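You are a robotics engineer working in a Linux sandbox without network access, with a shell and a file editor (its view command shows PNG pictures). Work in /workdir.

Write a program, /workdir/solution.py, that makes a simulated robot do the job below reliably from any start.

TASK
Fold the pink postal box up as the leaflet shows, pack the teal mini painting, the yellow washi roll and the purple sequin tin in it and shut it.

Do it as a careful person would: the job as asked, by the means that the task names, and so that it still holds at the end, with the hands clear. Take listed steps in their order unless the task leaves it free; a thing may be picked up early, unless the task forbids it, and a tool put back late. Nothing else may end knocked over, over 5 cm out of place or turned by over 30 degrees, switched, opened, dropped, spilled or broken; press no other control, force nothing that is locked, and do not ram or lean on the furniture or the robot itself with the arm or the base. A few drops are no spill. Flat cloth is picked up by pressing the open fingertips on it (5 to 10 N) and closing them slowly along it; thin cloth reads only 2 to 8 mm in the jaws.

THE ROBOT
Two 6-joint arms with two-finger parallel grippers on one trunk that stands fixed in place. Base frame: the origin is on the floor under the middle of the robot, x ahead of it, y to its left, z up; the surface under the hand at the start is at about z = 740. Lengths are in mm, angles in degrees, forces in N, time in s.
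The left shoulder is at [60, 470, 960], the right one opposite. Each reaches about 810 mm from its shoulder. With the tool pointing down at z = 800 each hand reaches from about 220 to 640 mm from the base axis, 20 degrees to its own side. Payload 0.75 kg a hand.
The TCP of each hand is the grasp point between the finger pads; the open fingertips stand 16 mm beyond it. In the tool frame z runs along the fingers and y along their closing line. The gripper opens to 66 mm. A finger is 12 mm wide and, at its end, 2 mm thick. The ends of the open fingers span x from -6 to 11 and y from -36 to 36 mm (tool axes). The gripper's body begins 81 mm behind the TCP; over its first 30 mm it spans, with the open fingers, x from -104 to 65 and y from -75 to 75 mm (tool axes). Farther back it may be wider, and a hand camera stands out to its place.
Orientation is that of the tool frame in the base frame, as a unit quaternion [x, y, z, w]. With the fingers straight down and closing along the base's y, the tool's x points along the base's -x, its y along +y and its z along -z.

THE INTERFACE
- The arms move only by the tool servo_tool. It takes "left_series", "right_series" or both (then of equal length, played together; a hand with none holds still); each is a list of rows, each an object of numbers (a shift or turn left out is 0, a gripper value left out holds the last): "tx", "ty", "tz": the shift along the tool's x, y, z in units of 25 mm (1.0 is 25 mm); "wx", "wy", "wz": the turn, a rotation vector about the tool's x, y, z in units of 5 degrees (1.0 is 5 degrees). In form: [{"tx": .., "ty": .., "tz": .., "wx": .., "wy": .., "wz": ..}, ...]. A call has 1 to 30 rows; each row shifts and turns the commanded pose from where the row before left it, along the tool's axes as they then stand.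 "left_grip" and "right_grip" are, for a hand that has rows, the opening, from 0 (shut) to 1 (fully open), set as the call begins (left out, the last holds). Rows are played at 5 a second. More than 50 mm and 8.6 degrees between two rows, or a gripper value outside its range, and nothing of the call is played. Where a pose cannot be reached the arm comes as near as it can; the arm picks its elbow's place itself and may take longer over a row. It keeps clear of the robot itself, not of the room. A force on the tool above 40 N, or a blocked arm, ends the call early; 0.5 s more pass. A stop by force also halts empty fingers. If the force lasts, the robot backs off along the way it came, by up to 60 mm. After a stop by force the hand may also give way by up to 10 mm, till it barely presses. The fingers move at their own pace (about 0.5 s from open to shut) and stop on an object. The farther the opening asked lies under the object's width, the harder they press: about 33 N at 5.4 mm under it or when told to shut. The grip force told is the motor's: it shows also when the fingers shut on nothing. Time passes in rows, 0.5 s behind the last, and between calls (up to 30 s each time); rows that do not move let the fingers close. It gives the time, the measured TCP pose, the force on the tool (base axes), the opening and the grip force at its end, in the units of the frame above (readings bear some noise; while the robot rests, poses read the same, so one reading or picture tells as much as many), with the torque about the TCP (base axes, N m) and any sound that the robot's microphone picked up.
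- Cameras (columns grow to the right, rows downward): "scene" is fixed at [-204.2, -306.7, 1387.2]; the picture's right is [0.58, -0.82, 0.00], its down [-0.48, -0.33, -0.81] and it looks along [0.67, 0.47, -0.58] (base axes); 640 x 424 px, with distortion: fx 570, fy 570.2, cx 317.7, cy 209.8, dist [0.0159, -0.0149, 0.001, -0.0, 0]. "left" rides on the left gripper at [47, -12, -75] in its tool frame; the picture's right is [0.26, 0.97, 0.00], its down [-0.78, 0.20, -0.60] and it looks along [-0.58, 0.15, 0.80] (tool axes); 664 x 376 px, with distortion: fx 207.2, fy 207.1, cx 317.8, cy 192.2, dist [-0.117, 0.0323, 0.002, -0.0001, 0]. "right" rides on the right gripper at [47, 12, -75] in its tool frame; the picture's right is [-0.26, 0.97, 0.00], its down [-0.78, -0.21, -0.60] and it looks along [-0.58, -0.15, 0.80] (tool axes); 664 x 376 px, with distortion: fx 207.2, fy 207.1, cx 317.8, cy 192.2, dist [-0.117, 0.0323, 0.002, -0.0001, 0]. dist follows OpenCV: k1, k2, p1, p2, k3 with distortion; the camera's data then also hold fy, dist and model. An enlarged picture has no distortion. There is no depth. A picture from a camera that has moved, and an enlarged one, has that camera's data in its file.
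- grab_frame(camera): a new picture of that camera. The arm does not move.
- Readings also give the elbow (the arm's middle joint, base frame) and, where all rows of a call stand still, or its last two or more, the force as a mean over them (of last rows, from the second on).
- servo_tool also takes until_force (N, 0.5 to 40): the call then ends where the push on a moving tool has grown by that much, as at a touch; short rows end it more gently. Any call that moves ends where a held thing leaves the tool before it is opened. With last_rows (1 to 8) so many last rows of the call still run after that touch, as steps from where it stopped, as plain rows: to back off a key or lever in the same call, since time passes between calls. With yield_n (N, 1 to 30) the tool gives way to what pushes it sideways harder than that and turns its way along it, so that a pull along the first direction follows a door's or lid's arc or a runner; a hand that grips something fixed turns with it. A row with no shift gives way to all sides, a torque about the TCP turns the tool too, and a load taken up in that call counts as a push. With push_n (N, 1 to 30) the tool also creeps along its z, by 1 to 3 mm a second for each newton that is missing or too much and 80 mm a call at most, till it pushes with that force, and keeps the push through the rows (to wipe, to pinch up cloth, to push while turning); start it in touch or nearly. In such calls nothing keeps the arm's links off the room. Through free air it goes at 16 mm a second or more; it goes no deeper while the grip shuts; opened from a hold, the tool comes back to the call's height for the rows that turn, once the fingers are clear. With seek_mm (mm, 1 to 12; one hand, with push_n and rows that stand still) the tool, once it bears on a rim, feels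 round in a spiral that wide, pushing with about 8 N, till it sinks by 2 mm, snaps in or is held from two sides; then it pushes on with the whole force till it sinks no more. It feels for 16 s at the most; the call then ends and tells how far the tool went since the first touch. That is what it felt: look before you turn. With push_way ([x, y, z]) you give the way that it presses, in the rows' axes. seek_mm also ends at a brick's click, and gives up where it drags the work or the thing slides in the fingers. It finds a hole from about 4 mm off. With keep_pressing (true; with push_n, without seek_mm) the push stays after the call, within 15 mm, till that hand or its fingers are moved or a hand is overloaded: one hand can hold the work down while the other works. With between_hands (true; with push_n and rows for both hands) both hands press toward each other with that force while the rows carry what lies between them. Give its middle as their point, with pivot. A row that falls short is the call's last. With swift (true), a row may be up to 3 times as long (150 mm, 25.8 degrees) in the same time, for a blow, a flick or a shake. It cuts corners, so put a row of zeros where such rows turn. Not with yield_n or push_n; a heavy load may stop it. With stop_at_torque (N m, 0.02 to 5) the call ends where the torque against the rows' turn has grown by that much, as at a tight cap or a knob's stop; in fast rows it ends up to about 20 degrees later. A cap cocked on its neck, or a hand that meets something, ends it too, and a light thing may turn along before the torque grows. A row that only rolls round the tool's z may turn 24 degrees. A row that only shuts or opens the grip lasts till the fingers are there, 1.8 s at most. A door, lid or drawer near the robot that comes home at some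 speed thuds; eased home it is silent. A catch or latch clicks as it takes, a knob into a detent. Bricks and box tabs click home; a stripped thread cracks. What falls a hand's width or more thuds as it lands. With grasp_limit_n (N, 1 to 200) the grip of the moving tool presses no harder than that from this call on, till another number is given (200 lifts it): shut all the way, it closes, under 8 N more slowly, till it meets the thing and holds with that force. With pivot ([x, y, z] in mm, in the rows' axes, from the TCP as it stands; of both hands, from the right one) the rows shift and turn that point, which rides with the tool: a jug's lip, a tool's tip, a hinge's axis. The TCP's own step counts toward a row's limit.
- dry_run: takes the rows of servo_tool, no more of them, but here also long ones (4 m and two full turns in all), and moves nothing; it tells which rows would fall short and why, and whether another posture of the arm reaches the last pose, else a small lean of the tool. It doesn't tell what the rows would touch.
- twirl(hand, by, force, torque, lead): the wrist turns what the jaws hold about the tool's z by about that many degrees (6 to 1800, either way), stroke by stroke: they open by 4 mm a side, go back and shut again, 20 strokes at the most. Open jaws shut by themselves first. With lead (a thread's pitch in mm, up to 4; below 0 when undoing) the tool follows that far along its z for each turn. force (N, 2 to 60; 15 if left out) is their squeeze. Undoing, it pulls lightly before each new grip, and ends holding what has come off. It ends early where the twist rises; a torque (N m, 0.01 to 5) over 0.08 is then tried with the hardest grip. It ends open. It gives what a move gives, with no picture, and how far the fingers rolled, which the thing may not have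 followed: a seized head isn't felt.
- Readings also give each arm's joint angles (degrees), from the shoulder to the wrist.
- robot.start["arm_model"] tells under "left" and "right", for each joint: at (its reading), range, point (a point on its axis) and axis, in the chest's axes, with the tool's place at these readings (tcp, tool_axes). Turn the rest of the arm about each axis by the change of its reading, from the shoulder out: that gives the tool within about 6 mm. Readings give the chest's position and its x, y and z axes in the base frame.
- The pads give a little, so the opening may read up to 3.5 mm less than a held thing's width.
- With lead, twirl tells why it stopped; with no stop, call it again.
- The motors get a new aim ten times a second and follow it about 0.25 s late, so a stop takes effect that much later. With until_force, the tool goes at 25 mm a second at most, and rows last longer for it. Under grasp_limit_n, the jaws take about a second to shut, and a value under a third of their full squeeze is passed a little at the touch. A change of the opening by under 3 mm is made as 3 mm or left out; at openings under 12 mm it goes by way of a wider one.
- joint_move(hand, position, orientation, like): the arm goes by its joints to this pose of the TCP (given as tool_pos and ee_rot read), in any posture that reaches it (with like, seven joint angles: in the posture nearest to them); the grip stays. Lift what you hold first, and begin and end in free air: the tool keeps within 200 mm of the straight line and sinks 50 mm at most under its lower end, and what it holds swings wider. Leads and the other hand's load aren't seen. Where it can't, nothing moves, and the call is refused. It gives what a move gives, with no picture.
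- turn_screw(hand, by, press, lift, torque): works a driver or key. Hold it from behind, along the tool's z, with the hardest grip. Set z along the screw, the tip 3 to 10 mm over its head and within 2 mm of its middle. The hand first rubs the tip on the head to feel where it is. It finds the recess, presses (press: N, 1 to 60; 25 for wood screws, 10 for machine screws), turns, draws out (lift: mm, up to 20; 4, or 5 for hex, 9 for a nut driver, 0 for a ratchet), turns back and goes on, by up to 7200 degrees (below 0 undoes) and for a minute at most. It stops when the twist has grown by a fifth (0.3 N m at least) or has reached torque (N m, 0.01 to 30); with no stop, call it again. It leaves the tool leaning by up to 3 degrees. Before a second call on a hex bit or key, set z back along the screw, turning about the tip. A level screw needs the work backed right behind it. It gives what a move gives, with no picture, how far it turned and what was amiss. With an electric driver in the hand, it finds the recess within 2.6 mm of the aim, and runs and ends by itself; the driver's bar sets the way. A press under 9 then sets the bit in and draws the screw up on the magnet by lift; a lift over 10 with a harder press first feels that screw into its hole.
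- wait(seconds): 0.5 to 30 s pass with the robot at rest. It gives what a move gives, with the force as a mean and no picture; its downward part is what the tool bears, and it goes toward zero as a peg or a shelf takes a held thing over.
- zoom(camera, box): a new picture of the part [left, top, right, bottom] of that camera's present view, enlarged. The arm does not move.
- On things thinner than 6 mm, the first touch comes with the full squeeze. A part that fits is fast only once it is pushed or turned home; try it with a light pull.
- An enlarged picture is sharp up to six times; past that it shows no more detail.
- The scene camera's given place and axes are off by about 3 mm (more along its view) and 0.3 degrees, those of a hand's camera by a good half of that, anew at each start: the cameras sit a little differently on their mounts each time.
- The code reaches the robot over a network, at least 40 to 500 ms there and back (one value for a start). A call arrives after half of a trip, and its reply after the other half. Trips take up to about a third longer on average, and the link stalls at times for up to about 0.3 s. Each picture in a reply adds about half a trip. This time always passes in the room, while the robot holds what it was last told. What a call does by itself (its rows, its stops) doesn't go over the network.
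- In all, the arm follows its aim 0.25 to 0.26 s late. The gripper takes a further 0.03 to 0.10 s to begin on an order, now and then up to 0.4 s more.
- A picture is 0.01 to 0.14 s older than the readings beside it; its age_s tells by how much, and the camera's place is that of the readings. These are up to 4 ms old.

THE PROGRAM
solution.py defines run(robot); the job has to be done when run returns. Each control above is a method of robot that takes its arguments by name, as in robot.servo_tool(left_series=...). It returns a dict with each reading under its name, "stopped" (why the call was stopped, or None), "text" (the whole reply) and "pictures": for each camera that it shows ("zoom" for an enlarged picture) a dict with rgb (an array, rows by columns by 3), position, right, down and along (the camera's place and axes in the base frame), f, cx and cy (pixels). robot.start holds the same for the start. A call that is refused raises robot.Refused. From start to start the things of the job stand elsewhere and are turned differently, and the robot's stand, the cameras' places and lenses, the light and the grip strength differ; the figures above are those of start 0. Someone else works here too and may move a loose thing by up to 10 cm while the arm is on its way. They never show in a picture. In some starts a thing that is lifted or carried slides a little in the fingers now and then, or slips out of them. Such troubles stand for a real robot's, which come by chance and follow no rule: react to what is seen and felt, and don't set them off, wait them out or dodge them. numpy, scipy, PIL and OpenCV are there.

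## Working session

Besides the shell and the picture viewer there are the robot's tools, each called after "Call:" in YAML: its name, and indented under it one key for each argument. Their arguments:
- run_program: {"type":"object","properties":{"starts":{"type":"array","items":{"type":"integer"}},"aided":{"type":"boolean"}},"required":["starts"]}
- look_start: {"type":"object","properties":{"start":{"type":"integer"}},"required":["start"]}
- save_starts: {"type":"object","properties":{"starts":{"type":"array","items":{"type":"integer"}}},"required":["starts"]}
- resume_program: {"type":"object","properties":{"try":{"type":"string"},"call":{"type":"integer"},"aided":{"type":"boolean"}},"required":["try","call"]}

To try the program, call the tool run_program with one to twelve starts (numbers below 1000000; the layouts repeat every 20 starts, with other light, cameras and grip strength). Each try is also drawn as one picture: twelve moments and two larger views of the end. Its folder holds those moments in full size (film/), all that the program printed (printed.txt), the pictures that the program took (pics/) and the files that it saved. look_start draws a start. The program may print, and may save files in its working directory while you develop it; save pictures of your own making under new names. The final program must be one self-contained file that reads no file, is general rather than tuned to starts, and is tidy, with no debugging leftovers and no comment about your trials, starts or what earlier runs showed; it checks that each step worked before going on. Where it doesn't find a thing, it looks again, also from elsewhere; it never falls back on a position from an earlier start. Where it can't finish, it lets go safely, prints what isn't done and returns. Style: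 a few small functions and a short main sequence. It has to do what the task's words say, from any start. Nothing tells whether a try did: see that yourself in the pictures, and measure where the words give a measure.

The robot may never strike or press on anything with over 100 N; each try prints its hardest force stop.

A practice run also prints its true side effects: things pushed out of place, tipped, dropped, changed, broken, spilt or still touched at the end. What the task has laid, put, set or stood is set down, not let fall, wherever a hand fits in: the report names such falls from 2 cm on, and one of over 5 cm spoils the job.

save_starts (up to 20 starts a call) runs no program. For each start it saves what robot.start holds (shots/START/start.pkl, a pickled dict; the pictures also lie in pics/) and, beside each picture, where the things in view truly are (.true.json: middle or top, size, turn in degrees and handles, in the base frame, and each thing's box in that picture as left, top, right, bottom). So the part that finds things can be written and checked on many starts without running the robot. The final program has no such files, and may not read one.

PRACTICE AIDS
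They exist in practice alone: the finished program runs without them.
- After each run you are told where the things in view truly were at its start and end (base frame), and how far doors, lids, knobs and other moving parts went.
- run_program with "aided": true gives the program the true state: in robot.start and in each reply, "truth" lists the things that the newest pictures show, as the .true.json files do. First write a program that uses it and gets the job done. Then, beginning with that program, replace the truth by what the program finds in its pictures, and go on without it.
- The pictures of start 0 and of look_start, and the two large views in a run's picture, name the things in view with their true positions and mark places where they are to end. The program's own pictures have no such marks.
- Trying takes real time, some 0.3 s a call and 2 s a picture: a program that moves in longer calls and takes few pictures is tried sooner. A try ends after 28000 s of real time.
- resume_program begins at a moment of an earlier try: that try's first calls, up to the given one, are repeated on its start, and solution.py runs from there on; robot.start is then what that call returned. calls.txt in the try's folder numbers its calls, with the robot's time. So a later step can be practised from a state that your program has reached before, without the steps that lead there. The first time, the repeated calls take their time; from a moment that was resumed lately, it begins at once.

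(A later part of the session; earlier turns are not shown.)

Call:
resume_program:
  try: "009_start12"
  call: 43
  aided: true

```text
start 12: the program ran to its end; ended at 217 s after 76 calls; force stops 0; side effects: order box front is still touched; picture: runs/014_start12/film.png
truly, at the start (base frame, mm): pink postal box middle [413.0, 68.0, 749.0], turned -1.0 degrees; teal mini painting middle [472.0, -270.0, 756.0], turned -38.0 degrees; pink postal box inside top [413.0, 69.0, 751.0], turned -1.0 degrees; yellow washi roll middle [556.0, -235.0, 756.0], turned -40.0 degrees; purple sequin tin middle [323.0, -183.0, 756.0], turned -18.0 degrees; pink postal box left front ear middle [305.0, -24.0, 749.0], turned to -0.0 degrees (shut 90.0, open 0.0); pink postal box left side middle [306.0, 69.0, 749.0], turned to -0.0 degrees (shut 90.0, open 0.0); pink postal box front wall middle [412.0, -34.0, 749.0], turned to -0.0 degrees (shut 90.0, open 0.0); parcel project board middle [398.0, 75.0, 744.0], turned -91.0 degrees; pink postal box wall top middle [411.0, -72.0, 749.0], turned to 0.0 degrees (shut 90.0, open 0.0); pink postal box left back ear middle [307.0, 162.0, 749.0], turned to 0.0 degrees (shut 90.0, open 0.0); pink postal box inner wall middle [411.0, -110.0, 749.0], turned to 0.0 degrees (shut 90.0, open 0.0); pink postal box back wall middle [414.0, 170.0, 749.0], turned to -0.0 degrees (shut 90.0, open 0.0); pink postal box right front ear middle [518.0, -26.0, 749.0], turned to -0.0 degrees (shut 90.0, open 0.0); pink postal box right side middle [520.0, 67.0, 749.0], turned to -0.0 degrees (shut 90.0, open 0.0); pink postal box right back ear middle [520.0, 159.0, 749.0], turned to 0.0 degrees (shut 90.0, open 0.0)
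truly, at the end (base frame, mm): pink postal box middle [419.0, 69.0, 749.0], turned -2.0 degrees; teal mini painting middle [473.0, -270.0, 756.0], turned -38.0 degrees; pink postal box inside top [419.0, 71.0, 751.0], turned -2.0 degrees; yellow washi roll middle [556.0, -235.0, 756.0], turned -40.0 degrees; purple sequin tin middle [323.0, -182.0, 756.0], turned -18.0 degrees; pink postal box front wall middle [415.0, -32.0, 749.0], turned to -0.0 degrees (shut 90.0, open 0.0); pink postal box wall top middle [414.0, -71.0, 749.0], turned to 0.2 degrees (shut 90.0, open 0.0); pink postal box left side middle [312.0, 73.0, 750.0], turned to 1.1 degrees (shut 90.0, open 0.0); pink postal box inner wall middle [412.0, -109.0, 750.0], turned to -0.0 degrees (shut 90.0, open 0.0); pink postal box right front ear middle [522.0, -27.0, 750.0], turned to 0.3 degrees (shut 90.0, open 0.0); pink postal box left front ear middle [309.0, -19.0, 750.0], turned to 0.1 degrees (shut 90.0, open 0.0); pink postal box left back ear middle [316.0, 166.0, 750.0], turned to -0.0 degrees (shut 90.0, open 0.0); parcel project board middle [398.0, 75.0, 744.0], turned -91.0 degrees; pink postal box right side middle [526.0, 65.0, 749.0], turned to 0.0 degrees (shut 90.0, open 0.0); pink postal box back wall middle [423.0, 171.0, 749.0], turned to -0.0 degrees (shut 90.0, open 0.0); pink postal box left lid wing middle [335.0, 274.0, 749.0], turned to 0.0 degrees (shut 90.0, open 0.0)
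truly, parts that move: pink postal box left front ear turns from 90 (shut) to 0 (open) degrees: -0 at the start, -0 to 0.1 on the way, 0.1 at the end; pink postal box left side turns from 90 (shut) to 0 (open) degrees: -0 at the start, -0 to 16.7 on the way, 1.1 at the end; pink postal box front wall turns from 90 (shut) to 0 (open) degrees: -0 at the start, -0 to 0.2 on the way, -0 at the end; pink postal box wall top turns from 90 (shut) to 0 (open) degrees: 0 at the start, 0 to 0.2 on the way, 0.2 at the end; pink postal box left back ear turns from 90 (shut) to 0 (open) degrees: 0 at the start, 0 to 0 on the way, -0 at the end; pink postal box inner wall turns from 90 (shut) to 0 (open) degrees: 0 at the start, 0 to 0 on the way, -0 at the end; pink postal box back wall turns from 90 (shut) to 0 (open) degrees: -0 at the start, -0.4 to -0 on the way, -0 at the end; pink postal box right front ear turns from 90 (shut) to 0 (open) degrees: -0 at the start, -0 to 0.3 on the way, 0.3 at the end
[59] t20 i11 | box [416.0, 69.0, 749.0] yaw -1.0 tilt 0 | 
[69] t20 i11 | box [416.0, 69.0, 749.0] yaw -1.0 tilt 0 | 
[79] t20 i15 | box [419.0, 69.0, 750.0] yaw -2.0 tilt 0 | Ln=17
[82] free | box [419.0, 69.0, 749.0] yaw -2.0 tilt 0 | Ln=1
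MARK up call 82
[-114.9   -0.5   43.6]
[87] unheld | box [418.0, 68.0, 750.0] yaw -2.0 tilt 0 | Ln=1
[-107.     0.8   46.5]
[89] unheld | box [418.0, 68.0, 750.0] yaw -2.0 tilt 0 | Ln=1
[-97.9   0.4  52.4]
[91] unheld | box [418.0, 68.0, 750.0] yaw -2.0 tilt 0 | Ln=1
[-88.4   0.4  55.1]
[93] unheld | box [418.0, 68.0, 750.0] yaw -2.0 tilt 0 | Ln=1
[95] back | box [418.0, 68.0, 750.0] yaw -2.0 tilt 0 | Ln=1
[101] over 110 | box [418.0, 68.0, 749.0] yaw -2.0 tilt 0 | Ln=1
[103] rest | box [419.0, 69.0, 749.0] yaw -2.0 tilt 0 | Ln=1
[106] over 130 | box [419.0, 69.0, 749.0] yaw -2.0 tilt 0 | Ln=1
[108] rest | box [419.0, 69.0, 749.0] yaw -2.0 tilt 0 | Ln=1
[111] over 150 | box [419.0, 69.0, 749.0] yaw -2.0 tilt 0 | Ln=1
[113] rest | box [419.0, 69.0, 749.0] yaw -2.0 tilt 0 | Ln=1
[116] over 165 | box [419.0, 69.0, 749.0] yaw -2.0 tilt 0 | Ln=1
[118] rest | box [419.0, 69.0, 749.0] yaw -2.0 tilt 0 | Ln=1
END call 119 real 138 s
```

```bash
cd /workdir; ls; cd dev; ls -la; cat mk.sh; cat a_math.py b_arm.py c_rig.py
```

```text
__pycache__
dev
pics
runs
shots
solution.py
start0
total 1116
drwxr-xr-x 2 agent agent    4096 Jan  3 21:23 .
drwxr-xr-x 8 agent agent    4096 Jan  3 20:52 ..
-rw-r--r-- 1 agent agent    3698 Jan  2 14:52 a_math.py
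-rw-r--r-- 1 agent agent    5896 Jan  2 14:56 b_arm.py
-rw-r--r-- 1 agent agent    2616 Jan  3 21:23 c_rig.py
-rw-r--r-- 1 agent agent 1002031 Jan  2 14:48 cal.pkl
-rw-r--r-- 1 agent agent    3017 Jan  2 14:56 d_cam.py
-rw-r--r-- 1 agent agent    5270 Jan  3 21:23 dbg.py
-rw-r--r-- 1 agent agent     407 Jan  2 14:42 e1.py
-rw-r--r-- 1 agent agent    1437 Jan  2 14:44 e2.py
-rw-r--r-- 1 agent agent    1015 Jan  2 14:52 e3.py
-rw-r--r-- 1 agent agent     699 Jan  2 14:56 e4.py
-rw-r--r-- 1 agent agent    1482 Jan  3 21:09 e5.py
-rw-r--r-- 1 agent agent    2106 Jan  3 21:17 e6.py
-rw-r--r-- 1 agent agent    1702 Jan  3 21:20 e7.py
-rw-r--r-- 1 agent agent    1989 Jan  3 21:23 e8.py
-rw-r--r-- 1 agent agent    5354 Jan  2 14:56 e_blank.py
-rw-r--r-- 1 agent agent    3215 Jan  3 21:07 f_cal.py
-rw-r--r-- 1 agent agent    3583 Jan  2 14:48 fit0.py
-rw-r--r-- 1 agent agent    1537 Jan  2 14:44 kin.py
-rw-r--r-- 1 agent agent     216 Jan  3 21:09 ld.py
-rw-r--r-- 1 agent agent    2840 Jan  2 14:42 lib0.py
-rwxr-xr-x 1 agent agent     210 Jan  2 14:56 mk.sh
-rw-r--r-- 1 agent agent    1086 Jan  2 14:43 t1.py
-rw-r--r-- 1 agent agent     783 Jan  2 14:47 t2.py
-rw-r--r-- 1 agent agent    1126 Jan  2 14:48 t3.py
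-rw-r--r-- 1 agent agent    2773 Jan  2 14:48 t4.py
-rw-r--r-- 1 agent agent    1509 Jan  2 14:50 t5.py
-rw-r--r-- 1 agent agent    1567 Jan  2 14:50 t6.py
-rw-r--r-- 1 agent agent    1177 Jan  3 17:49 t7.py
-rw-r--r-- 1 agent agent     813 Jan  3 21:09 t8.py
-rw-r--r-- 1 agent agent     971 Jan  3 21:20 t9.py
#!/bin/bash
cd /workdir/dev; cat a_math.py b_arm.py c_rig.py d_cam.py e_blank.py f_cal.py $(ls g_*.py h_*.py i_*.py j_*.py k_*.py 2>/dev/null) dbg.py "$@" > ../solution.py; python3 -m py_compile ../solution.py
"""Folds the pink postal box, packs the three things in it and shuts it."""
import cv2
import numpy as np
from scipy.optimize import least_squares
from scipy.spatial.transform import Rotation

X, Y, Z = np.eye(3)


class Failed(Exception):
    """A step could not be done."""


# ---------------------------------------------------------------- geometry

def V(*values):
    return np.array(values, float)


def unit(v):
    return np.asarray(v, float) / np.linalg.norm(v)


def cos(deg):
    return np.cos(np.radians(deg))


def sin(deg):
    return np.sin(np.radians(deg))


def Rx(a):
    return np.array([[1, 0, 0], [0, cos(a), -sin(a)], [0, sin(a), cos(a)]])


def Ry(a):
    return np.array([[cos(a), 0, sin(a)], [0, 1, 0], [-sin(a), 0, cos(a)]])


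def Rz(a):
    return np.array([[cos(a), -sin(a), 0], [sin(a), cos(a), 0], [0, 0, 1]])


def turn(vector):
    """The rotation matrix of a rotation vector in degrees."""
    return cv2.Rodrigues(np.radians(np.asarray(vector, float)))[0]


def turn_of(R):
    return np.degrees(Rotation.from_matrix(R).as_rotvec())


def between(a, b, step, swing):
    """Poses from a (left out) to b, at most step mm and swing degrees apart."""
    w = turn_of(a[1].T @ b[1])
    n = int(max(1, np.ceil(np.linalg.norm(b[0] - a[0]) / step), np.ceil(np.linalg.norm(w) / swing)))
    return [(a[0] + (b[0] - a[0]) * k / n, a[1] @ turn(w * k / n)) for k in range(1, n + 1)]


DOWN = np.diag([-1.0, 1.0, -1.0])

# -------------------------------------------------------------- kinematics

SHOULDER = {"left": V(60, 470, 960), "right": V(60, -470, 960)}
UPPER_ARM, FOREARM, HAND, TIP = V(60, 0, 300), 300.0, 199.7, 16.0
JOINT_LOW, JOINT_HIGH = V(-175, -104, 2, -175, -105, -175), V(175, 70, 178, 175, 126, 175)


def links(hand, q):
    """Elbow, wrist, TCP and tool axes at the joint angles q."""
    upper = Rz(q[0]) @ Ry(q[1])
    fore = upper @ Ry(q[2])
    R = fore @ Rz(q[3]) @ Ry(q[4]) @ Rz(q[5])
    elbow = SHOULDER[hand] + upper @ UPPER_ARM
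    wrist = elbow + FOREARM * fore[:, 2]
    return elbow, wrist, wrist + HAND * R[:, 2], R


def forward(hand, q):
    return links(hand, q)[2:]


def inverse(hand, p, R, like=None):
    """Joint angles (elbow up) for a TCP pose; out of reach, those of the stretched arm."""
    d = p - HAND * R[:, 2] - SHOULDER[hand]
    upper, bend = np.linalg.norm(UPPER_ARM), np.degrees(np.arctan2(UPPER_ARM[0], UPPER_ARM[2]))
    span = min(np.linalg.norm(d), upper + FOREARM - 0.01)
    base = np.degrees(np.arctan2(d[1], d[0]))
    elbow = np.degrees(np.arccos((span ** 2 - upper ** 2 - FOREARM ** 2) / (2 * upper * FOREARM)))
    lift = np.degrees(np.arccos(unit(d)[2]) - np.arccos((span ** 2 + upper ** 2 - FOREARM ** 2) / (2 * span * upper)))
    M = (Rz(base) @ Ry(lift + elbow)).T @ R
    roll, pitch, spin = np.degrees([np.arctan2(M[1, 2], M[0, 2]), np.arccos(np.clip(M[2, 2], -1, 1)),
                                    np.arctan2(M[2, 1], -M[2, 0])])
    q = V(base, lift - bend, elbow + bend, roll, pitch, spin)
    if like is None:
        return q
    flipped = V(*q[:3], roll % 360 - 180, -pitch, spin % 360 - 180)
    return min(q, flipped, key=lambda c: np.abs(c - like).sum())


def weight_on(hand, q):
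    """Rough torque (N m) of the arm's own weight at each joint."""
    elbow, wrist, _, R = links(hand, q)
    out = V(cos(q[0]), sin(q[0]), 0)
    tool = 0.9 * 9.81e-3 * (R @ V(-8, 0, 85))
    fore = (Rz(q[0]) @ Ry(q[1] + q[2]))
    at_elbow = (tool + 1.3 * 9.81e-3 * (wrist - elbow)) @ out
    at_shoulder = at_elbow + 2.1 * 9.81e-3 * (elbow - SHOULDER[hand]) @ out
    moment = V(-tool[1], tool[0], 0)
    return V(0, at_shoulder, at_elbow, moment @ fore[:, 2], moment @ (fore @ Rz(q[3]))[:, 1], 0)


# -------------------------------------------------------------------- arms

# Errors of the readings: joint zeros, joint scales, sag under weight, base shift, base tilt, camera mount.
ERROR_MEAN = np.r_[np.zeros(6), -0.4, -0.6, -0.45, 0, 0, 0, 0, 0, -0.18, -0.2, -0.1, 0, np.zeros(11)]
ERROR_SPREAD = np.r_[2, 2, 2, 4, 4, 4, [0.3] * 6, 0.01, 0.05, 0.08, 0.2, 0.2, 0.01, 10, 10, 5, 0.2, 0.2,
                     [1.5] * 3, [0.2] * 3]
MID_POSTURE = {"left": V(-40, 25, 100, 0, 55, -40), "right": V(55, 40, 75, 0, 55, 55)}
FRICTION = V(0.15, 1.1, 0.55, 0.25, 0.25, 0.25)


class Arm:
    """One arm: maps readings to true poses, and true poses to commands that make up for joint friction."""

    def __init__(self, name):
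        self.name = name
        self.error = ERROR_MEAN.copy()
        self.q = None
        self.command = None
        self.lean = np.zeros(6)
        self.lags = []
        self.lag_fit = np.column_stack([np.zeros(6), np.zeros(6), FRICTION, np.zeros(6)])
        self.mid_weight = weight_on(name, MID_POSTURE[name])

    def read(self, reply):
        self.read_pose = (V(*reply[self.name + "_tool_pos"]),
                          Rotation.from_quat(reply[self.name + "_ee_rot"]).as_matrix())
        like = np.delete(V(*reply[self.name + "_joint angles"]), 2)
        if self.name == "left":
            like *= V(-1, 1, 1, -1, 1, -1)
        self.q = inverse(self.name, *self.read_pose, like)
        self.width = reply[self.name + "_width"]
        self.force = V(*reply[self.name + "_contact_force"])

    def joint_error(self, q, error):
        return (error[:6] + error[6:12] * (q - MID_POSTURE[self.name]) / 100
                + error[12:18] * (weight_on(self.name, q) - self.mid_weight))

    def true_pose(self, q=None, error=None):
        """The fingertips' true place and the tool's true axes at the readings q."""
        q = self.q if q is None else q
        error = self.error if error is None else error
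        p, R = forward(self.name, q + self.joint_error(q, error))
        tilt, shoulder = turn([*error[21:23], 0]), SHOULDER[self.name]
        return shoulder + error[18:21] + tilt @ (p + TIP * R[:, 2] - shoulder), tilt @ R

    def joints_for(self, pose, like=None):
        """The readings at which the fingertips truly have this pose."""
        tilt, shoulder = turn([*self.error[21:23], 0]), SHOULDER[self.name]
        R = tilt.T @ pose[1]
        q = inverse(self.name, shoulder + tilt.T @ (pose[0] - shoulder - self.error[18:21]) - TIP * R[:, 2], R, like)
        return q - self.joint_error(q - self.joint_error(q, self.error), self.error)

    def lag_terms(self, q, lean):
        load = weight_on(self.name, q) - self.mid_weight
        return np.column_stack([np.ones(6), load, lean, lean * load * V(0, 1, 1, 0, 0, 0)])

    def lag(self, q, lean):
        """By how much each joint trails its command when it was last driven the way of lean."""
        return np.sum(self.lag_fit * self.lag_terms(q, lean), axis=1)

    def learn_lag(self, before):
        """Refits the lag after a move through free air, trusting recent moves most."""
        lag = inverse(self.name, *self.command, self.q) - self.q
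        slid = (np.abs(self.lean) > 0.99) & (np.abs(self.q - before) > 0.08)
        self.lags = self.lags[-60:] + [(self.lag_terms(self.q, self.lean), lag, slid, self.q)]
        terms, lags, used, places = (np.array(column) for column in zip(*self.lags))
        weights = used / (0.08 + 0.004 * np.abs(places - self.q).max(axis=1))[:, None]
        for j in range(6):
            prior = 1 / V(0.5, 0.15, 0.3 * FRICTION[j] + 0.05, 0.05)
            A = np.vstack([terms[:, j] * weights[:, j, None], np.diag(prior)])
            b = np.r_[lags[:, j] * weights[:, j], prior * V(0, 0, FRICTION[j], 0)]
            self.lag_fit[j] = np.linalg.lstsq(A, b, rcond=None)[0]

    def rows(self, poses):
        """Servo rows that take the fingertips through these true poses."""
        rows, at = [], self.q
        for pose in poses:
            q = self.joints_for(pose, at)
            drive = np.abs(q - at) > 0.04
            self.lean = np.where(drive, np.sign(q - at), self.lean)
            at = np.where(drive, q, at)
            aim = forward(self.name, q + self.lag(q, self.lean))
            for p, R in between(self.command, aim, 48, 8.4):
                shift, spin = self.command[1].T @ (p - self.command[0]), turn_of(self.command[1].T @ R)
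                rows.append(dict(zip(("tx", "ty", "tz", "wx", "wy", "wz"), map(float, [*shift / 25, *spin / 5]))))
                self.command = p, R
        return rows

    def true_view(self, view, q=None, error=None):
        """A hand camera's view with the camera where it truly is."""
        q = self.q if q is None else q
        error = self.error if error is None else error
        (read_p, read_R), (tip, R) = forward(self.name, q), self.true_pose(q, error)
        mount = read_R.T @ (view.place - read_p) - TIP * Z + error[23:26]
        return view.at(tip + R @ mount, R @ turn(error[26:29]) @ read_R.T @ view.axes)

    def calibrate(self, sightings):
        """Fits the reading errors to (readings, view as told, view as it truly was, covariance) tuples."""
        floor = np.diag(V(0.4, 0.4, 0.4, 0.1, 0.1, 0.1) ** 2)
        weights = [np.linalg.inv(np.linalg.cholesky(cov + floor)) for *_, cov in sightings]

        def misfit(error):
            parts = [(error - ERROR_MEAN) / ERROR_SPREAD]
            for (q, told, real, _), weight in zip(sightings, weights):
                view = self.true_view(told, q, error)
                parts.append(weight @ np.r_[view.place - real.place, turn_of(view.axes @ real.axes.T)])
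            return np.concatenate(parts)

        fit = least_squares(misfit, self.error, loss="soft_l1", f_scale=2.0, x_scale=ERROR_SPREAD)
        self.error = fit.x
        return np.sqrt(np.mean(fit.fun[len(fit.x):] ** 2))


class Rig:
    """The robot, moved in true poses."""

    def __init__(self, robot):
        self.robot = robot
        self.arms = {name: Arm(name) for name in SHOULDER}
        self.note(robot.start)

    def note(self, reply):
        self.reply = reply
        for arm in self.arms.values():
            arm.read(reply)
        return reply

    def pose(self, hand):
        return self.arms[hand].true_pose()

    def swing(self, hand, pose):
        """A move by the joints through free air, after which the commanded pose is known exactly."""
        arm = self.arms[hand]
        p, R = forward(hand, arm.joints_for(pose))
        self.note(self.robot.joint_move(hand=hand, position=list(map(float, p)),
                                        orientation=list(map(float, Rotation.from_matrix(R).as_quat()))))
        arm.command = p, R

    def play(self, paths, free=True, **options):
        """Runs the hands through their lists of poses together."""
        before = {hand: self.arms[hand].q for hand in paths}
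        rows = {hand: self.arms[hand].rows(poses) for hand, poses in paths.items()}
        count = max(map(len, rows.values()))
        for first in range(0, count, 30):
            series = {hand + "_series": (r + [{}] * (count - len(r)))[first:first + 30] for hand, r in rows.items()}
            self.note(self.robot.servo_tool(**series, **options))
            if self.reply["stopped"]:
                for hand in paths:
                    self.arms[hand].command = self.arms[hand].read_pose
                raise Failed(self.reply["stopped"])
        if free:
            for hand in paths:
                self.arms[hand].learn_lag(before[hand])

    def move(self, hand, *poses, step=20, swing=6, **options):
        """Straight lines through the poses."""
        path = [self.pose(hand)]
        for pose in poses:
            path += between(path[-1], pose, step, swing)
        self.play({hand: path[1:]}, **options)

    def settle(self, hand, pose, within=0.8):
        """Repeats a pose till the fingertips are there."""
        for _ in range(4):
            if np.linalg.norm(self.pose(hand)[0] - pose[0]) < within:
                break
            self.move(hand, pose)

    def grip(self, hand, width, **options):
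        self.note(self.robot.servo_tool(**{hand + "_series": [{}] * 2, hand + "_grip": min(1.0, width / 66)}, **options))

    def picture(self, camera):
        return self.robot.grab_frame(camera=camera)["pictures"][camera]

    def zoom(self, camera, box):
        return self.robot.zoom(camera=camera, box=[int(b) for b in box])["pictures"]["zoom"]
```

```bash
cd /workdir/dev; cat d_cam.py e_blank.py f_cal.py dbg.py; cat ld.py
```

```text
# ---------------------------------------------------------------- pictures

class View:
    """A picture with its camera's pose."""

    def __init__(self, data):
        self.data, self.rgb = data, data["rgb"]
        self.place = V(*data["position"])
        self.axes = np.column_stack([data["right"], data["down"], data["along"]])
        self.focal, self.centre = V(data["f"], data.get("fy") or data["f"]), V(data["cx"], data["cy"])
        self.dist = np.zeros(5) if data.get("dist") is None else V(*data["dist"])
        self.maps = {}

    def at(self, place, axes):
        """The same picture with another pose of the camera."""
        other = View(self.data)
        other.place, other.axes, other.maps = place, axes, self.maps
        return other

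    def nudged(self, x):
        return self.at(self.place + x[:3], turn(x[3:6]) @ self.axes)

    def project(self, points):
        """Pixels of points; NaN for points far outside the field of view."""
        d = (np.asarray(points, float) - self.place) @ self.axes
        depth = np.where(np.linalg.norm(d, axis=-1) < 2.6 * d[..., 2], d[..., 2], np.nan)
        x, y = d[..., 0] / depth, d[..., 1] / depth
        k1, k2, p1, p2, k3 = self.dist
        r2 = x * x + y * y
        gain = 1 + r2 * (k1 + r2 * (k2 + r2 * k3))
        return self.centre + self.focal * np.stack([x * gain + 2 * p1 * x * y + p2 * (r2 + 2 * x * x),
                                                    y * gain + p1 * (r2 + 2 * y * y) + 2 * p2 * x * y], -1)

    def map(self, name):
        """Per-pixel measures: 'pink', 'board' and 'robot' (0 or 1), 'red' (red less green) and 'light'."""
        if not self.maps:
            r, g, b = cv2.GaussianBlur(self.rgb.astype(np.float32), (0, 0), 0.7).transpose(2, 0, 1)
            total = r + g + b + 10
            pink = ((r - g) / total > 0.06) & ((b - g) / total > -0.03) & ((b - r) / total < 0.03) & (total > 150)
            dark = cv2.morphologyEx(((total < 200) & ~pink).astype(np.uint8), cv2.MORPH_OPEN, np.ones((6, 6)))
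            robot = cv2.dilate(dark, np.ones((3, 3))) > 0
            board = ((r - g) / total < 0.02) & ~robot
            self.maps.update(pink=pink.astype(np.float32), board=board.astype(np.float32),
                             robot=robot.astype(np.float32), red=np.where(robot, np.float32("nan"), r - g),
                             light=np.where(robot, np.float32("nan"), np.log(total)))
        return self.maps[name]


def sample(image, pixels):
    """The image's values at these pixels; NaN outside it."""
    flat = np.nan_to_num(pixels.reshape(-1, 2), nan=-99).astype(np.float32)
    if not len(flat):
        return np.zeros(pixels.shape[:-1] + image.shape[2:], np.float32)
    grid = np.vstack([flat, np.zeros((-len(flat) % 512, 2), np.float32)]).reshape(-1, 512, 2)
    values = cv2.remap(image, grid[..., 0], grid[..., 1], cv2.INTER_LINEAR, borderValue=(np.nan,) * 4)
    return values.reshape(-1, *image.shape[2:])[:len(flat)].reshape(pixels.shape[:-1] + image.shape[2:])


# ----------------------------------------------------------- the flat blank

# Box frame: origin in the middle of the floor panel, on the board; x away from the robot, y toward the lid.
BOARD_Z, CARD = 748.0, 3.0
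HALF_OUTLINE = [
    [(0, -211), (22, -211), (24, -214), (54.5, -214), (56.5, -211), (65.8, -211), (69, -137.5), (73, -137.5),
     (73, -126)],
    [(77, -123.2), (129.5, -123.2), (139.5, -103.3), (139.5, -63.7), (141.3, -63.7), (141.3, 63.7), (139.5, 63.7),
     (139.5, 103.3), (129.5, 123.2), (77, 123.2)],
    [(71.5, 126), (71.5, 137.2), (67.8, 137.2), (67.8, 143.7), (79, 146), (92.5, 154), (104, 167), (117, 186),
     (129, 211.5), (129, 229.2), (67.8, 253.3), (67.8, 260.2), (62.3, 260.2), (50.7, 322), (0, 322)]]


def blank_outline():
    """Points on the flat blank's rim and the outward directions there."""
    points, normals = [], []
    for run in HALF_OUTLINE:
        for a, b in zip(run, run[1:]):
            a, b = V(*a, CARD), V(*b, CARD)
            length = np.linalg.norm(b - a)
            for s in np.linspace(2.5, length - 2.5, int(length / 4)) if length > 9 else []:
                for mirror in (V(1, 1, 1), V(-1, 1, 1)):
                    points.append((a + (b - a) * s / length) * mirror)
                    normals.append(np.cross((b - a) / length, Z) * mirror)
    return np.array(points), np.array(normals)


RIM, RIM_OUT = blank_outline()


def placed(points, spot):
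    """Box-frame points in the base frame, for the box at spot = (x, y, yaw)."""
    return np.asarray(points, float) @ Rz(spot[2]).T + V(spot[0], spot[1], BOARD_Z)


def rim_score(view, spot):
    """How many rim points have pink inside and board outside."""
    inside = sample(view.map("pink"), view.project(placed(RIM - 8 * RIM_OUT, spot)))
    outside = sample(view.map("board"), view.project(placed(RIM + 8 * RIM_OUT, spot)))
    return np.nansum(inside * outside)


def rim_edges(view, spot, reach):
    """Finds the rim within reach pixels of where it should be: (rim points, their pixels, pixel normals)."""
    here = view.project(placed(RIM, spot))
    along = view.project(placed(RIM + np.cross(Z, RIM_OUT), spot)) - here
    normal = along[:, ::-1] * V(1, -1) / np.linalg.norm(along, axis=1)[:, None]
    normal *= np.sign(np.sum(normal * (view.project(placed(RIM + RIM_OUT, spot)) - here), axis=1))[:, None]
    steps = np.arange(-reach - 2, reach + 2.1, 0.5)
    profile = sample(view.map("red"), here[:, None] + steps[None, :, None] * normal[:, None])
    fall = np.nan_to_num(profile[:, :-4] - profile[:, 4:])
    peak, row = fall[:, 1:-1].argmax(axis=1) + 1, np.arange(len(here))
    a, b, c = fall[row, peak - 1], fall[row, peak], fall[row, peak + 1]
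    found = here + (steps[peak + 2] + 0.25 * (a - c) / np.minimum(a - 2 * b + c, -1e-3))[:, None] * normal
    good = ((b > 8) & (a > 0) & (c > 0) & (sample(view.map("pink"), found - 3 * normal) > 0.5)
            & (sample(view.map("board"), found + 5 * normal) > 0.5))
    return RIM[good], found[good], normal[good]


def fit_rim(model, x, spread, reaches=(14, 8, 5, 3, 3)):
    """Fits x, where model(x) gives views and a spot, to the rim; returns x and its covariance, or None."""
    for reach in reaches:
        views, spot = model(x)
        edges = [rim_edges(view, spot, reach) for view in views]
        if sum(len(e[0]) for e in edges) < 40:
            return None

        def misfit(x):
            views, spot = model(x)
            return np.nan_to_num(np.concatenate(
                [np.sum((view.project(placed(points, spot)) - found) * normal, axis=1)
                 for view, (points, found, normal) in zip(views, edges)] + [x / spread]))

        fit = least_squares(misfit, x, loss="cauchy", f_scale=max(0.5, reach / 8))
        x = fit.x
    if np.mean(np.abs(fit.fun) < 1.2) < 0.7:
        return None
    return x, 0.25 * np.linalg.inv(fit.jac.T @ fit.jac)


def rough_spot(views):
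    """The flat blank's place, from its outline laid over a top view."""
    xs, ys = np.arange(60, 820, 4.0), np.arange(-400, 800, 4.0)
    ground = np.stack([*np.meshgrid(xs, ys, indexing="ij"), np.full((len(xs), len(ys)), BOARD_Z + CARD)], -1)
    top = sum(np.nan_to_num(sample(view.map("pink") - view.map("board"), view.project(ground))) for view in views)
    half = np.vstack(HALF_OUTLINE)
    shape = np.column_stack([np.vstack([half, half[::-1] * V(-1, 1)]), np.zeros(2 * len(half))])
    best = (-np.inf, None)
    for yaw in np.arange(-20, 20.1, 1.0):
        mask = np.zeros((121, 191), np.float32)
        cv2.fillPoly(mask, [np.round((shape @ Rz(yaw).T)[:, 1::-1] / 4 + (95, 60)).astype(np.int32)], 1.0)
        pattern = 2 * mask - cv2.dilate(mask, np.ones((11, 11)))
        match = cv2.filter2D(top.astype(np.float32), -1, pattern, borderType=cv2.BORDER_CONSTANT)
        i, j = np.unravel_index(match.argmax(), match.shape)
        best = max(best, (match[i, j], (xs[i], ys[j], yaw)))
    return V(*best[1])


def camera_fix(view, spot):
    """The shift and turn that put a hand camera where the blank's rim shows it to be."""
    guesses = [np.r_[0, 0, 0, view.axes @ V(a, b, c)]
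               for a in range(-8, 9, 1) for b in range(-8, 9, 1) for c in (-4, 0, 4)]
    start = max(guesses, key=lambda x: rim_score(view.nudged(x), spot))
    return fit_rim(lambda x: ([view.nudged(x)], spot), start, V(30, 30, 30, 10, 10, 10))


# ------------------------------------------------------------- calibration

REST = {"left": (V(270, 490, 1080), DOWN), "right": (V(270, -400, 1080), DOWN)}


def pointing(heading, tilt, spin=0.0):
    """Tool axes: straight down and turned by spin, then tilted so that the fingers point toward heading."""
    return turn(tilt * V(sin(heading), -cos(heading), 0)) @ Rz(spin) @ DOWN


def reachable(hand, pose, margin=6):
    q = inverse(hand, pose[0] - TIP * pose[1][:, 2], pose[1])
    return np.all(q > JOINT_LOW + margin) and np.all(q < JOINT_HIGH - margin) and q[2] > 30 and q[4] > 15


def find_blank(rig):
    """The blank's spot as the scene camera sees it, and the correction that fits that camera to the blank."""
    scene = View(rig.picture("scene"))
    rough = rough_spot([scene])
    fit = fit_rim(lambda x: ([scene], rough + x), np.zeros(3), V(30, 30, 10), (6, 4, 3))
    if fit is None:
        raise Failed("the flat box was not found")
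    spot = rough + fit[0]
    corners = scene.project(placed([(x, y, 0) for x in (-150, 150) for y in (-220, 330)], spot))
    low, high = np.maximum(corners.min(axis=0), 0), np.minimum(corners.max(axis=0), scene.rgb.shape[1::-1])
    close = View(rig.zoom("scene", [*low, *high]))
    fit = fit_rim(lambda x: ([scene.nudged(x), close.nudged(x)], spot), np.zeros(6), V(3, 3, 3, 0.3, 0.3, 0.3), (4, 3))
    return spot, np.zeros(6) if fit is None else fit[0]


SURVEY = {"left": [(-70, 200, 110, -90, 10, -10), (20, 150, 80, -20, 15, -80), (30, 40, 80, -30, 20, -20),
                   (-40, -60, 90, -90, 35, -60), (-100, -60, 80, -80, 20, 30), (-110, 60, 100, -120, 30, -100),
                   (-60, 60, 130, -70, 0, 50), (0, -100, 90, -70, 30, 0), (-30, 230, 80, -90, 30, -120)],
          "right": [(-70, -220, 110, 90, 15, 0), (10, -230, 80, 60, 30, 80), (-100, -150, 90, 90, 25, -20),
                    (-30, -150, 90, 90, 45, 120), (-40, -130, 110, 50, 25, 50), (-110, -200, 70, 110, 30, 60),
                    (20, -190, 100, 30, 35, 130), (-30, -80, 80, 80, 35, 10), (-100, 20, 90, 90, 40, 70)]}


def calibrate(rig, hand, spot):
    """Looks at the blank from several postures and works out where the hand truly is."""
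    arm, sightings = rig.arms[hand], []
    for x, y, z, heading, tilt, spin in SURVEY[hand]:
        tip, R = placed((x, y, z), spot), pointing(heading, tilt, spin)
        nearer = unit((SHOULDER[hand] - tip) * V(1, 1, 0))
        tip[0] = max(tip[0], 310)
        pose = next(((tip + s * nearer, R) for s in range(0, 120, 10) if reachable(hand, (tip + s * nearer, R))), None)
        if pose is None:
            continue
        rig.move(hand, pose, step=30, swing=8)
        told = View(rig.picture(hand))
        view = arm.true_view(told)
        fix = camera_fix(view, spot)
        if fix is not None:
            sightings.append((arm.q, told, view.nudged(fix[0]), fix[1]))
            if len(sightings) == 2:
                arm.calibrate(sightings)
    if len(sightings) < 5:
        raise Failed("the %s hand could not be calibrated" % hand)
    print(hand, len(sightings), arm.calibrate(sightings), arm.error)
    rig.move(hand, (rig.pose(hand)[0] + 100 * Z, rig.pose(hand)[1]), REST[hand], step=30, swing=8)


import pickle, json, os, time
np.set_printoptions(precision=1, suppress=True, linewidth=200)
import signal
T0 = time.time()
def watchdog():
    def stop(*a): raise SystemExit("watchdog: 60 s of computing without a call")
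    try: signal.signal(signal.SIGVTALRM, stop); signal.setitimer(signal.ITIMER_VIRTUAL, 60)
    except ValueError: pass
class Spy:
    """Development wrapper: counts calls, keeps the truth."""
    def __init__(s, robot, n=0, T=None):
        s.r = robot; s.n = n; s.T = T or {}; s.start = robot.start; s.Refused = robot.Refused; s.see(robot.start); s.fresh=set()
    def see(s, r):
        t = r.get("truth") or []
        s.fresh=set()
        for t in (t if isinstance(t, list) else t.get("things", [])):
            k=t["name"].replace("pink postal box", "").strip() or "box"; s.T[k] = t; s.fresh.add(k)
    def __getattr__(s, name):
        def call(**kw):
            if "rig" in s.__dict__ and s.n not in STATES: STATES[s.n] = state_of(s.rig)
            s.n += 1
            if time.time() - T0 > 1500 or s.n > 2500: raise SystemExit("watchdog: too long")
            watchdog()
            r = getattr(s.r, name)(**kw); s.see(r)
            for l in r["text"].split("\n"):
                if any(w in l.lower() for w in ("sound", "heard", "short", "click", "microphone")): print("   [%d] %s" % (s.n, l[:200]))
            return r
        return call
def true_box(T):
    b = np.array(T["box"]["centre"]); b[2] = 751
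    for a, c in (("lid flap", "inner wall"), ("lid", "inner wall"), ("back wall", "inner wall")):
        if a in T and c in T:
            d = np.array(T[a]["pivot"]) - T[c]["pivot"]; return b, -np.degrees(np.arctan2(d[0], d[1]))
    return b, T["box"]["yaw"]
STATES = {}
def state_of(rig):
    return pickle.dumps({"arms": {h: dict(a.__dict__) for h, a in rig.arms.items()}, "n": rig.robot.n, "T": rig.robot.T,
          "rig": {k: (v.__dict__ if k == "box" else v) for k, v in rig.__dict__.items() if k not in ("arms", "robot", "reply")}})
def mark(rig, name): print("MARK", name, "call", rig.robot.n)
def load(robot, run, n):
    if isinstance(n, str): st = pickle.load(open("/workdir/runs/%s/ck_%s.pkl" % (run, n), "rb"))
    else: st = pickle.loads(pickle.load(open("/workdir/runs/%s/states.pkl" % run, "rb"))[n])
    rig = Rig.__new__(Rig); rig.robot = Spy(robot, st["n"], st["T"]); rig.arms = {h: Arm(h) for h in SHOULDER}
    for h, a in rig.arms.items(): a.__dict__.update(st["arms"][h])
    rig.__dict__.update(st["rig"]); rig.robot.rig = rig
    if "box" in st["rig"]: rig.box = Box.__new__(Box); rig.box.__dict__.update(st["rig"]["box"])
    return rig
def fresh(robot):
    spy = Spy(robot); rig = Rig(spy); spy.rig = rig; return rig
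def run(robot):
    import traceback
    rig = load(robot, *FROM) if FROM else fresh(robot)
    try: trial(rig)
    except Exception: print("".join(traceback.format_exc().splitlines(True)[-9:]))
    finally:
        STATES[rig.robot.n] = state_of(rig); pickle.dump(STATES, open("states.pkl", "wb")); print("END call", rig.robot.n, "real %.0f s" % (time.time() - T0))
SHORT = {"left side": "Ln", "right side": "Rf", "left front ear": "efn", "right front ear": "eff", "left back ear": "ebn", "right back ear": "ebf",
         "front wall": "F", "wall top": "T", "inner wall": "I", "back wall": "B", "lid": "Lid", "left lid wing": "wn", "right lid wing": "wf", "lid flap": "flap"}
SNAPS = []
def snap(rig, label, at=None, r=170, keep=True):
    """Zoomed scene picture, with the true state printed."""
    sp = rig.robot; T = sp.T
    if not hasattr(rig, "scene0"): rig.scene0 = dict(rig.picture("scene"), rgb=None)
    v = View(rig.scene0); c = V(*T["box"]["centre"]) + (V(0, 0, 40) if at is None else V(*at))
    u = v.project(c); s = r * v.focal[0] / np.linalg.norm(c - v.place)
    z = rig.zoom("scene", [max(0, u[0] - s), max(0, u[1] - s * .66), min(640, u[0] + s), min(424, u[1] + s * .66)])
    b = T["box"]
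    print("[%d] %s | box %s yaw %s tilt %s |" % (sp.n, label, b["centre"], b["yaw"], b["tilt"]),
          " ".join("%s=%.0f%s" % (s_, T[k]["now"], "" if k in sp.fresh else "?") for k, s_ in SHORT.items() if k in T and abs(T[k]["now"]) > 0.4))
    im = np.ascontiguousarray(z["rgb"][..., ::-1]); cv2.putText(im, label, (5, 22), 0, .7, (0, 255, 255), 2)
    if keep: SNAPS.append(cv2.resize(im, (480, 317), interpolation=cv2.INTER_AREA)); sheet()
def snap_hand(rig, hand, label=""):
    im = np.ascontiguousarray(rig.picture(hand)["rgb"][..., ::-1]); cv2.putText(im, label, (5, 22), 0, .7, (0, 255, 255), 2)
    SNAPS.append(cv2.resize(im, (480, 317), interpolation=cv2.INTER_AREA)); sheet()
def sheet():
    n = 3 if len(SNAPS) <= 9 else 4
    ims = SNAPS + [SNAPS[0] * 0] * (-len(SNAPS) % n)
    cv2.imwrite("sheet.png", np.vstack([np.hstack(ims[i:i + n]) for i in range(0, len(ims), n)]))

_play = Rig.play
def play_saved(self, *a, **k):
    STATES[self.robot.n] = state_of(self); return _play(self, *a, **k)
Rig.play = play_saved
def true_spot(rig):
    """The box's true spot in the program's own frame."""
    T = rig.robot.T
    b = T["box"]; yaw = b["yaw"]
    if "shift0" not in rig.__dict__: rig.shift0 = rig.spot[:2] - V(*TRUE0)
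    a, c = (V(*T[k]["pivot"]) for k in ("left side", "right side"))
    return V(*(V(*b["centre"][:2]) + rig.shift0), yaw)
import glob
exec("".join(open('/workdir/dev/'+f).read() for f in "a_math.py b_arm.py c_rig.py d_cam.py e_blank.py f_cal.py".split()+sorted(f.split('/')[-1] for f in glob.glob('/workdir/dev/[g-k]_*.py'))+["dbg.py"]))
```

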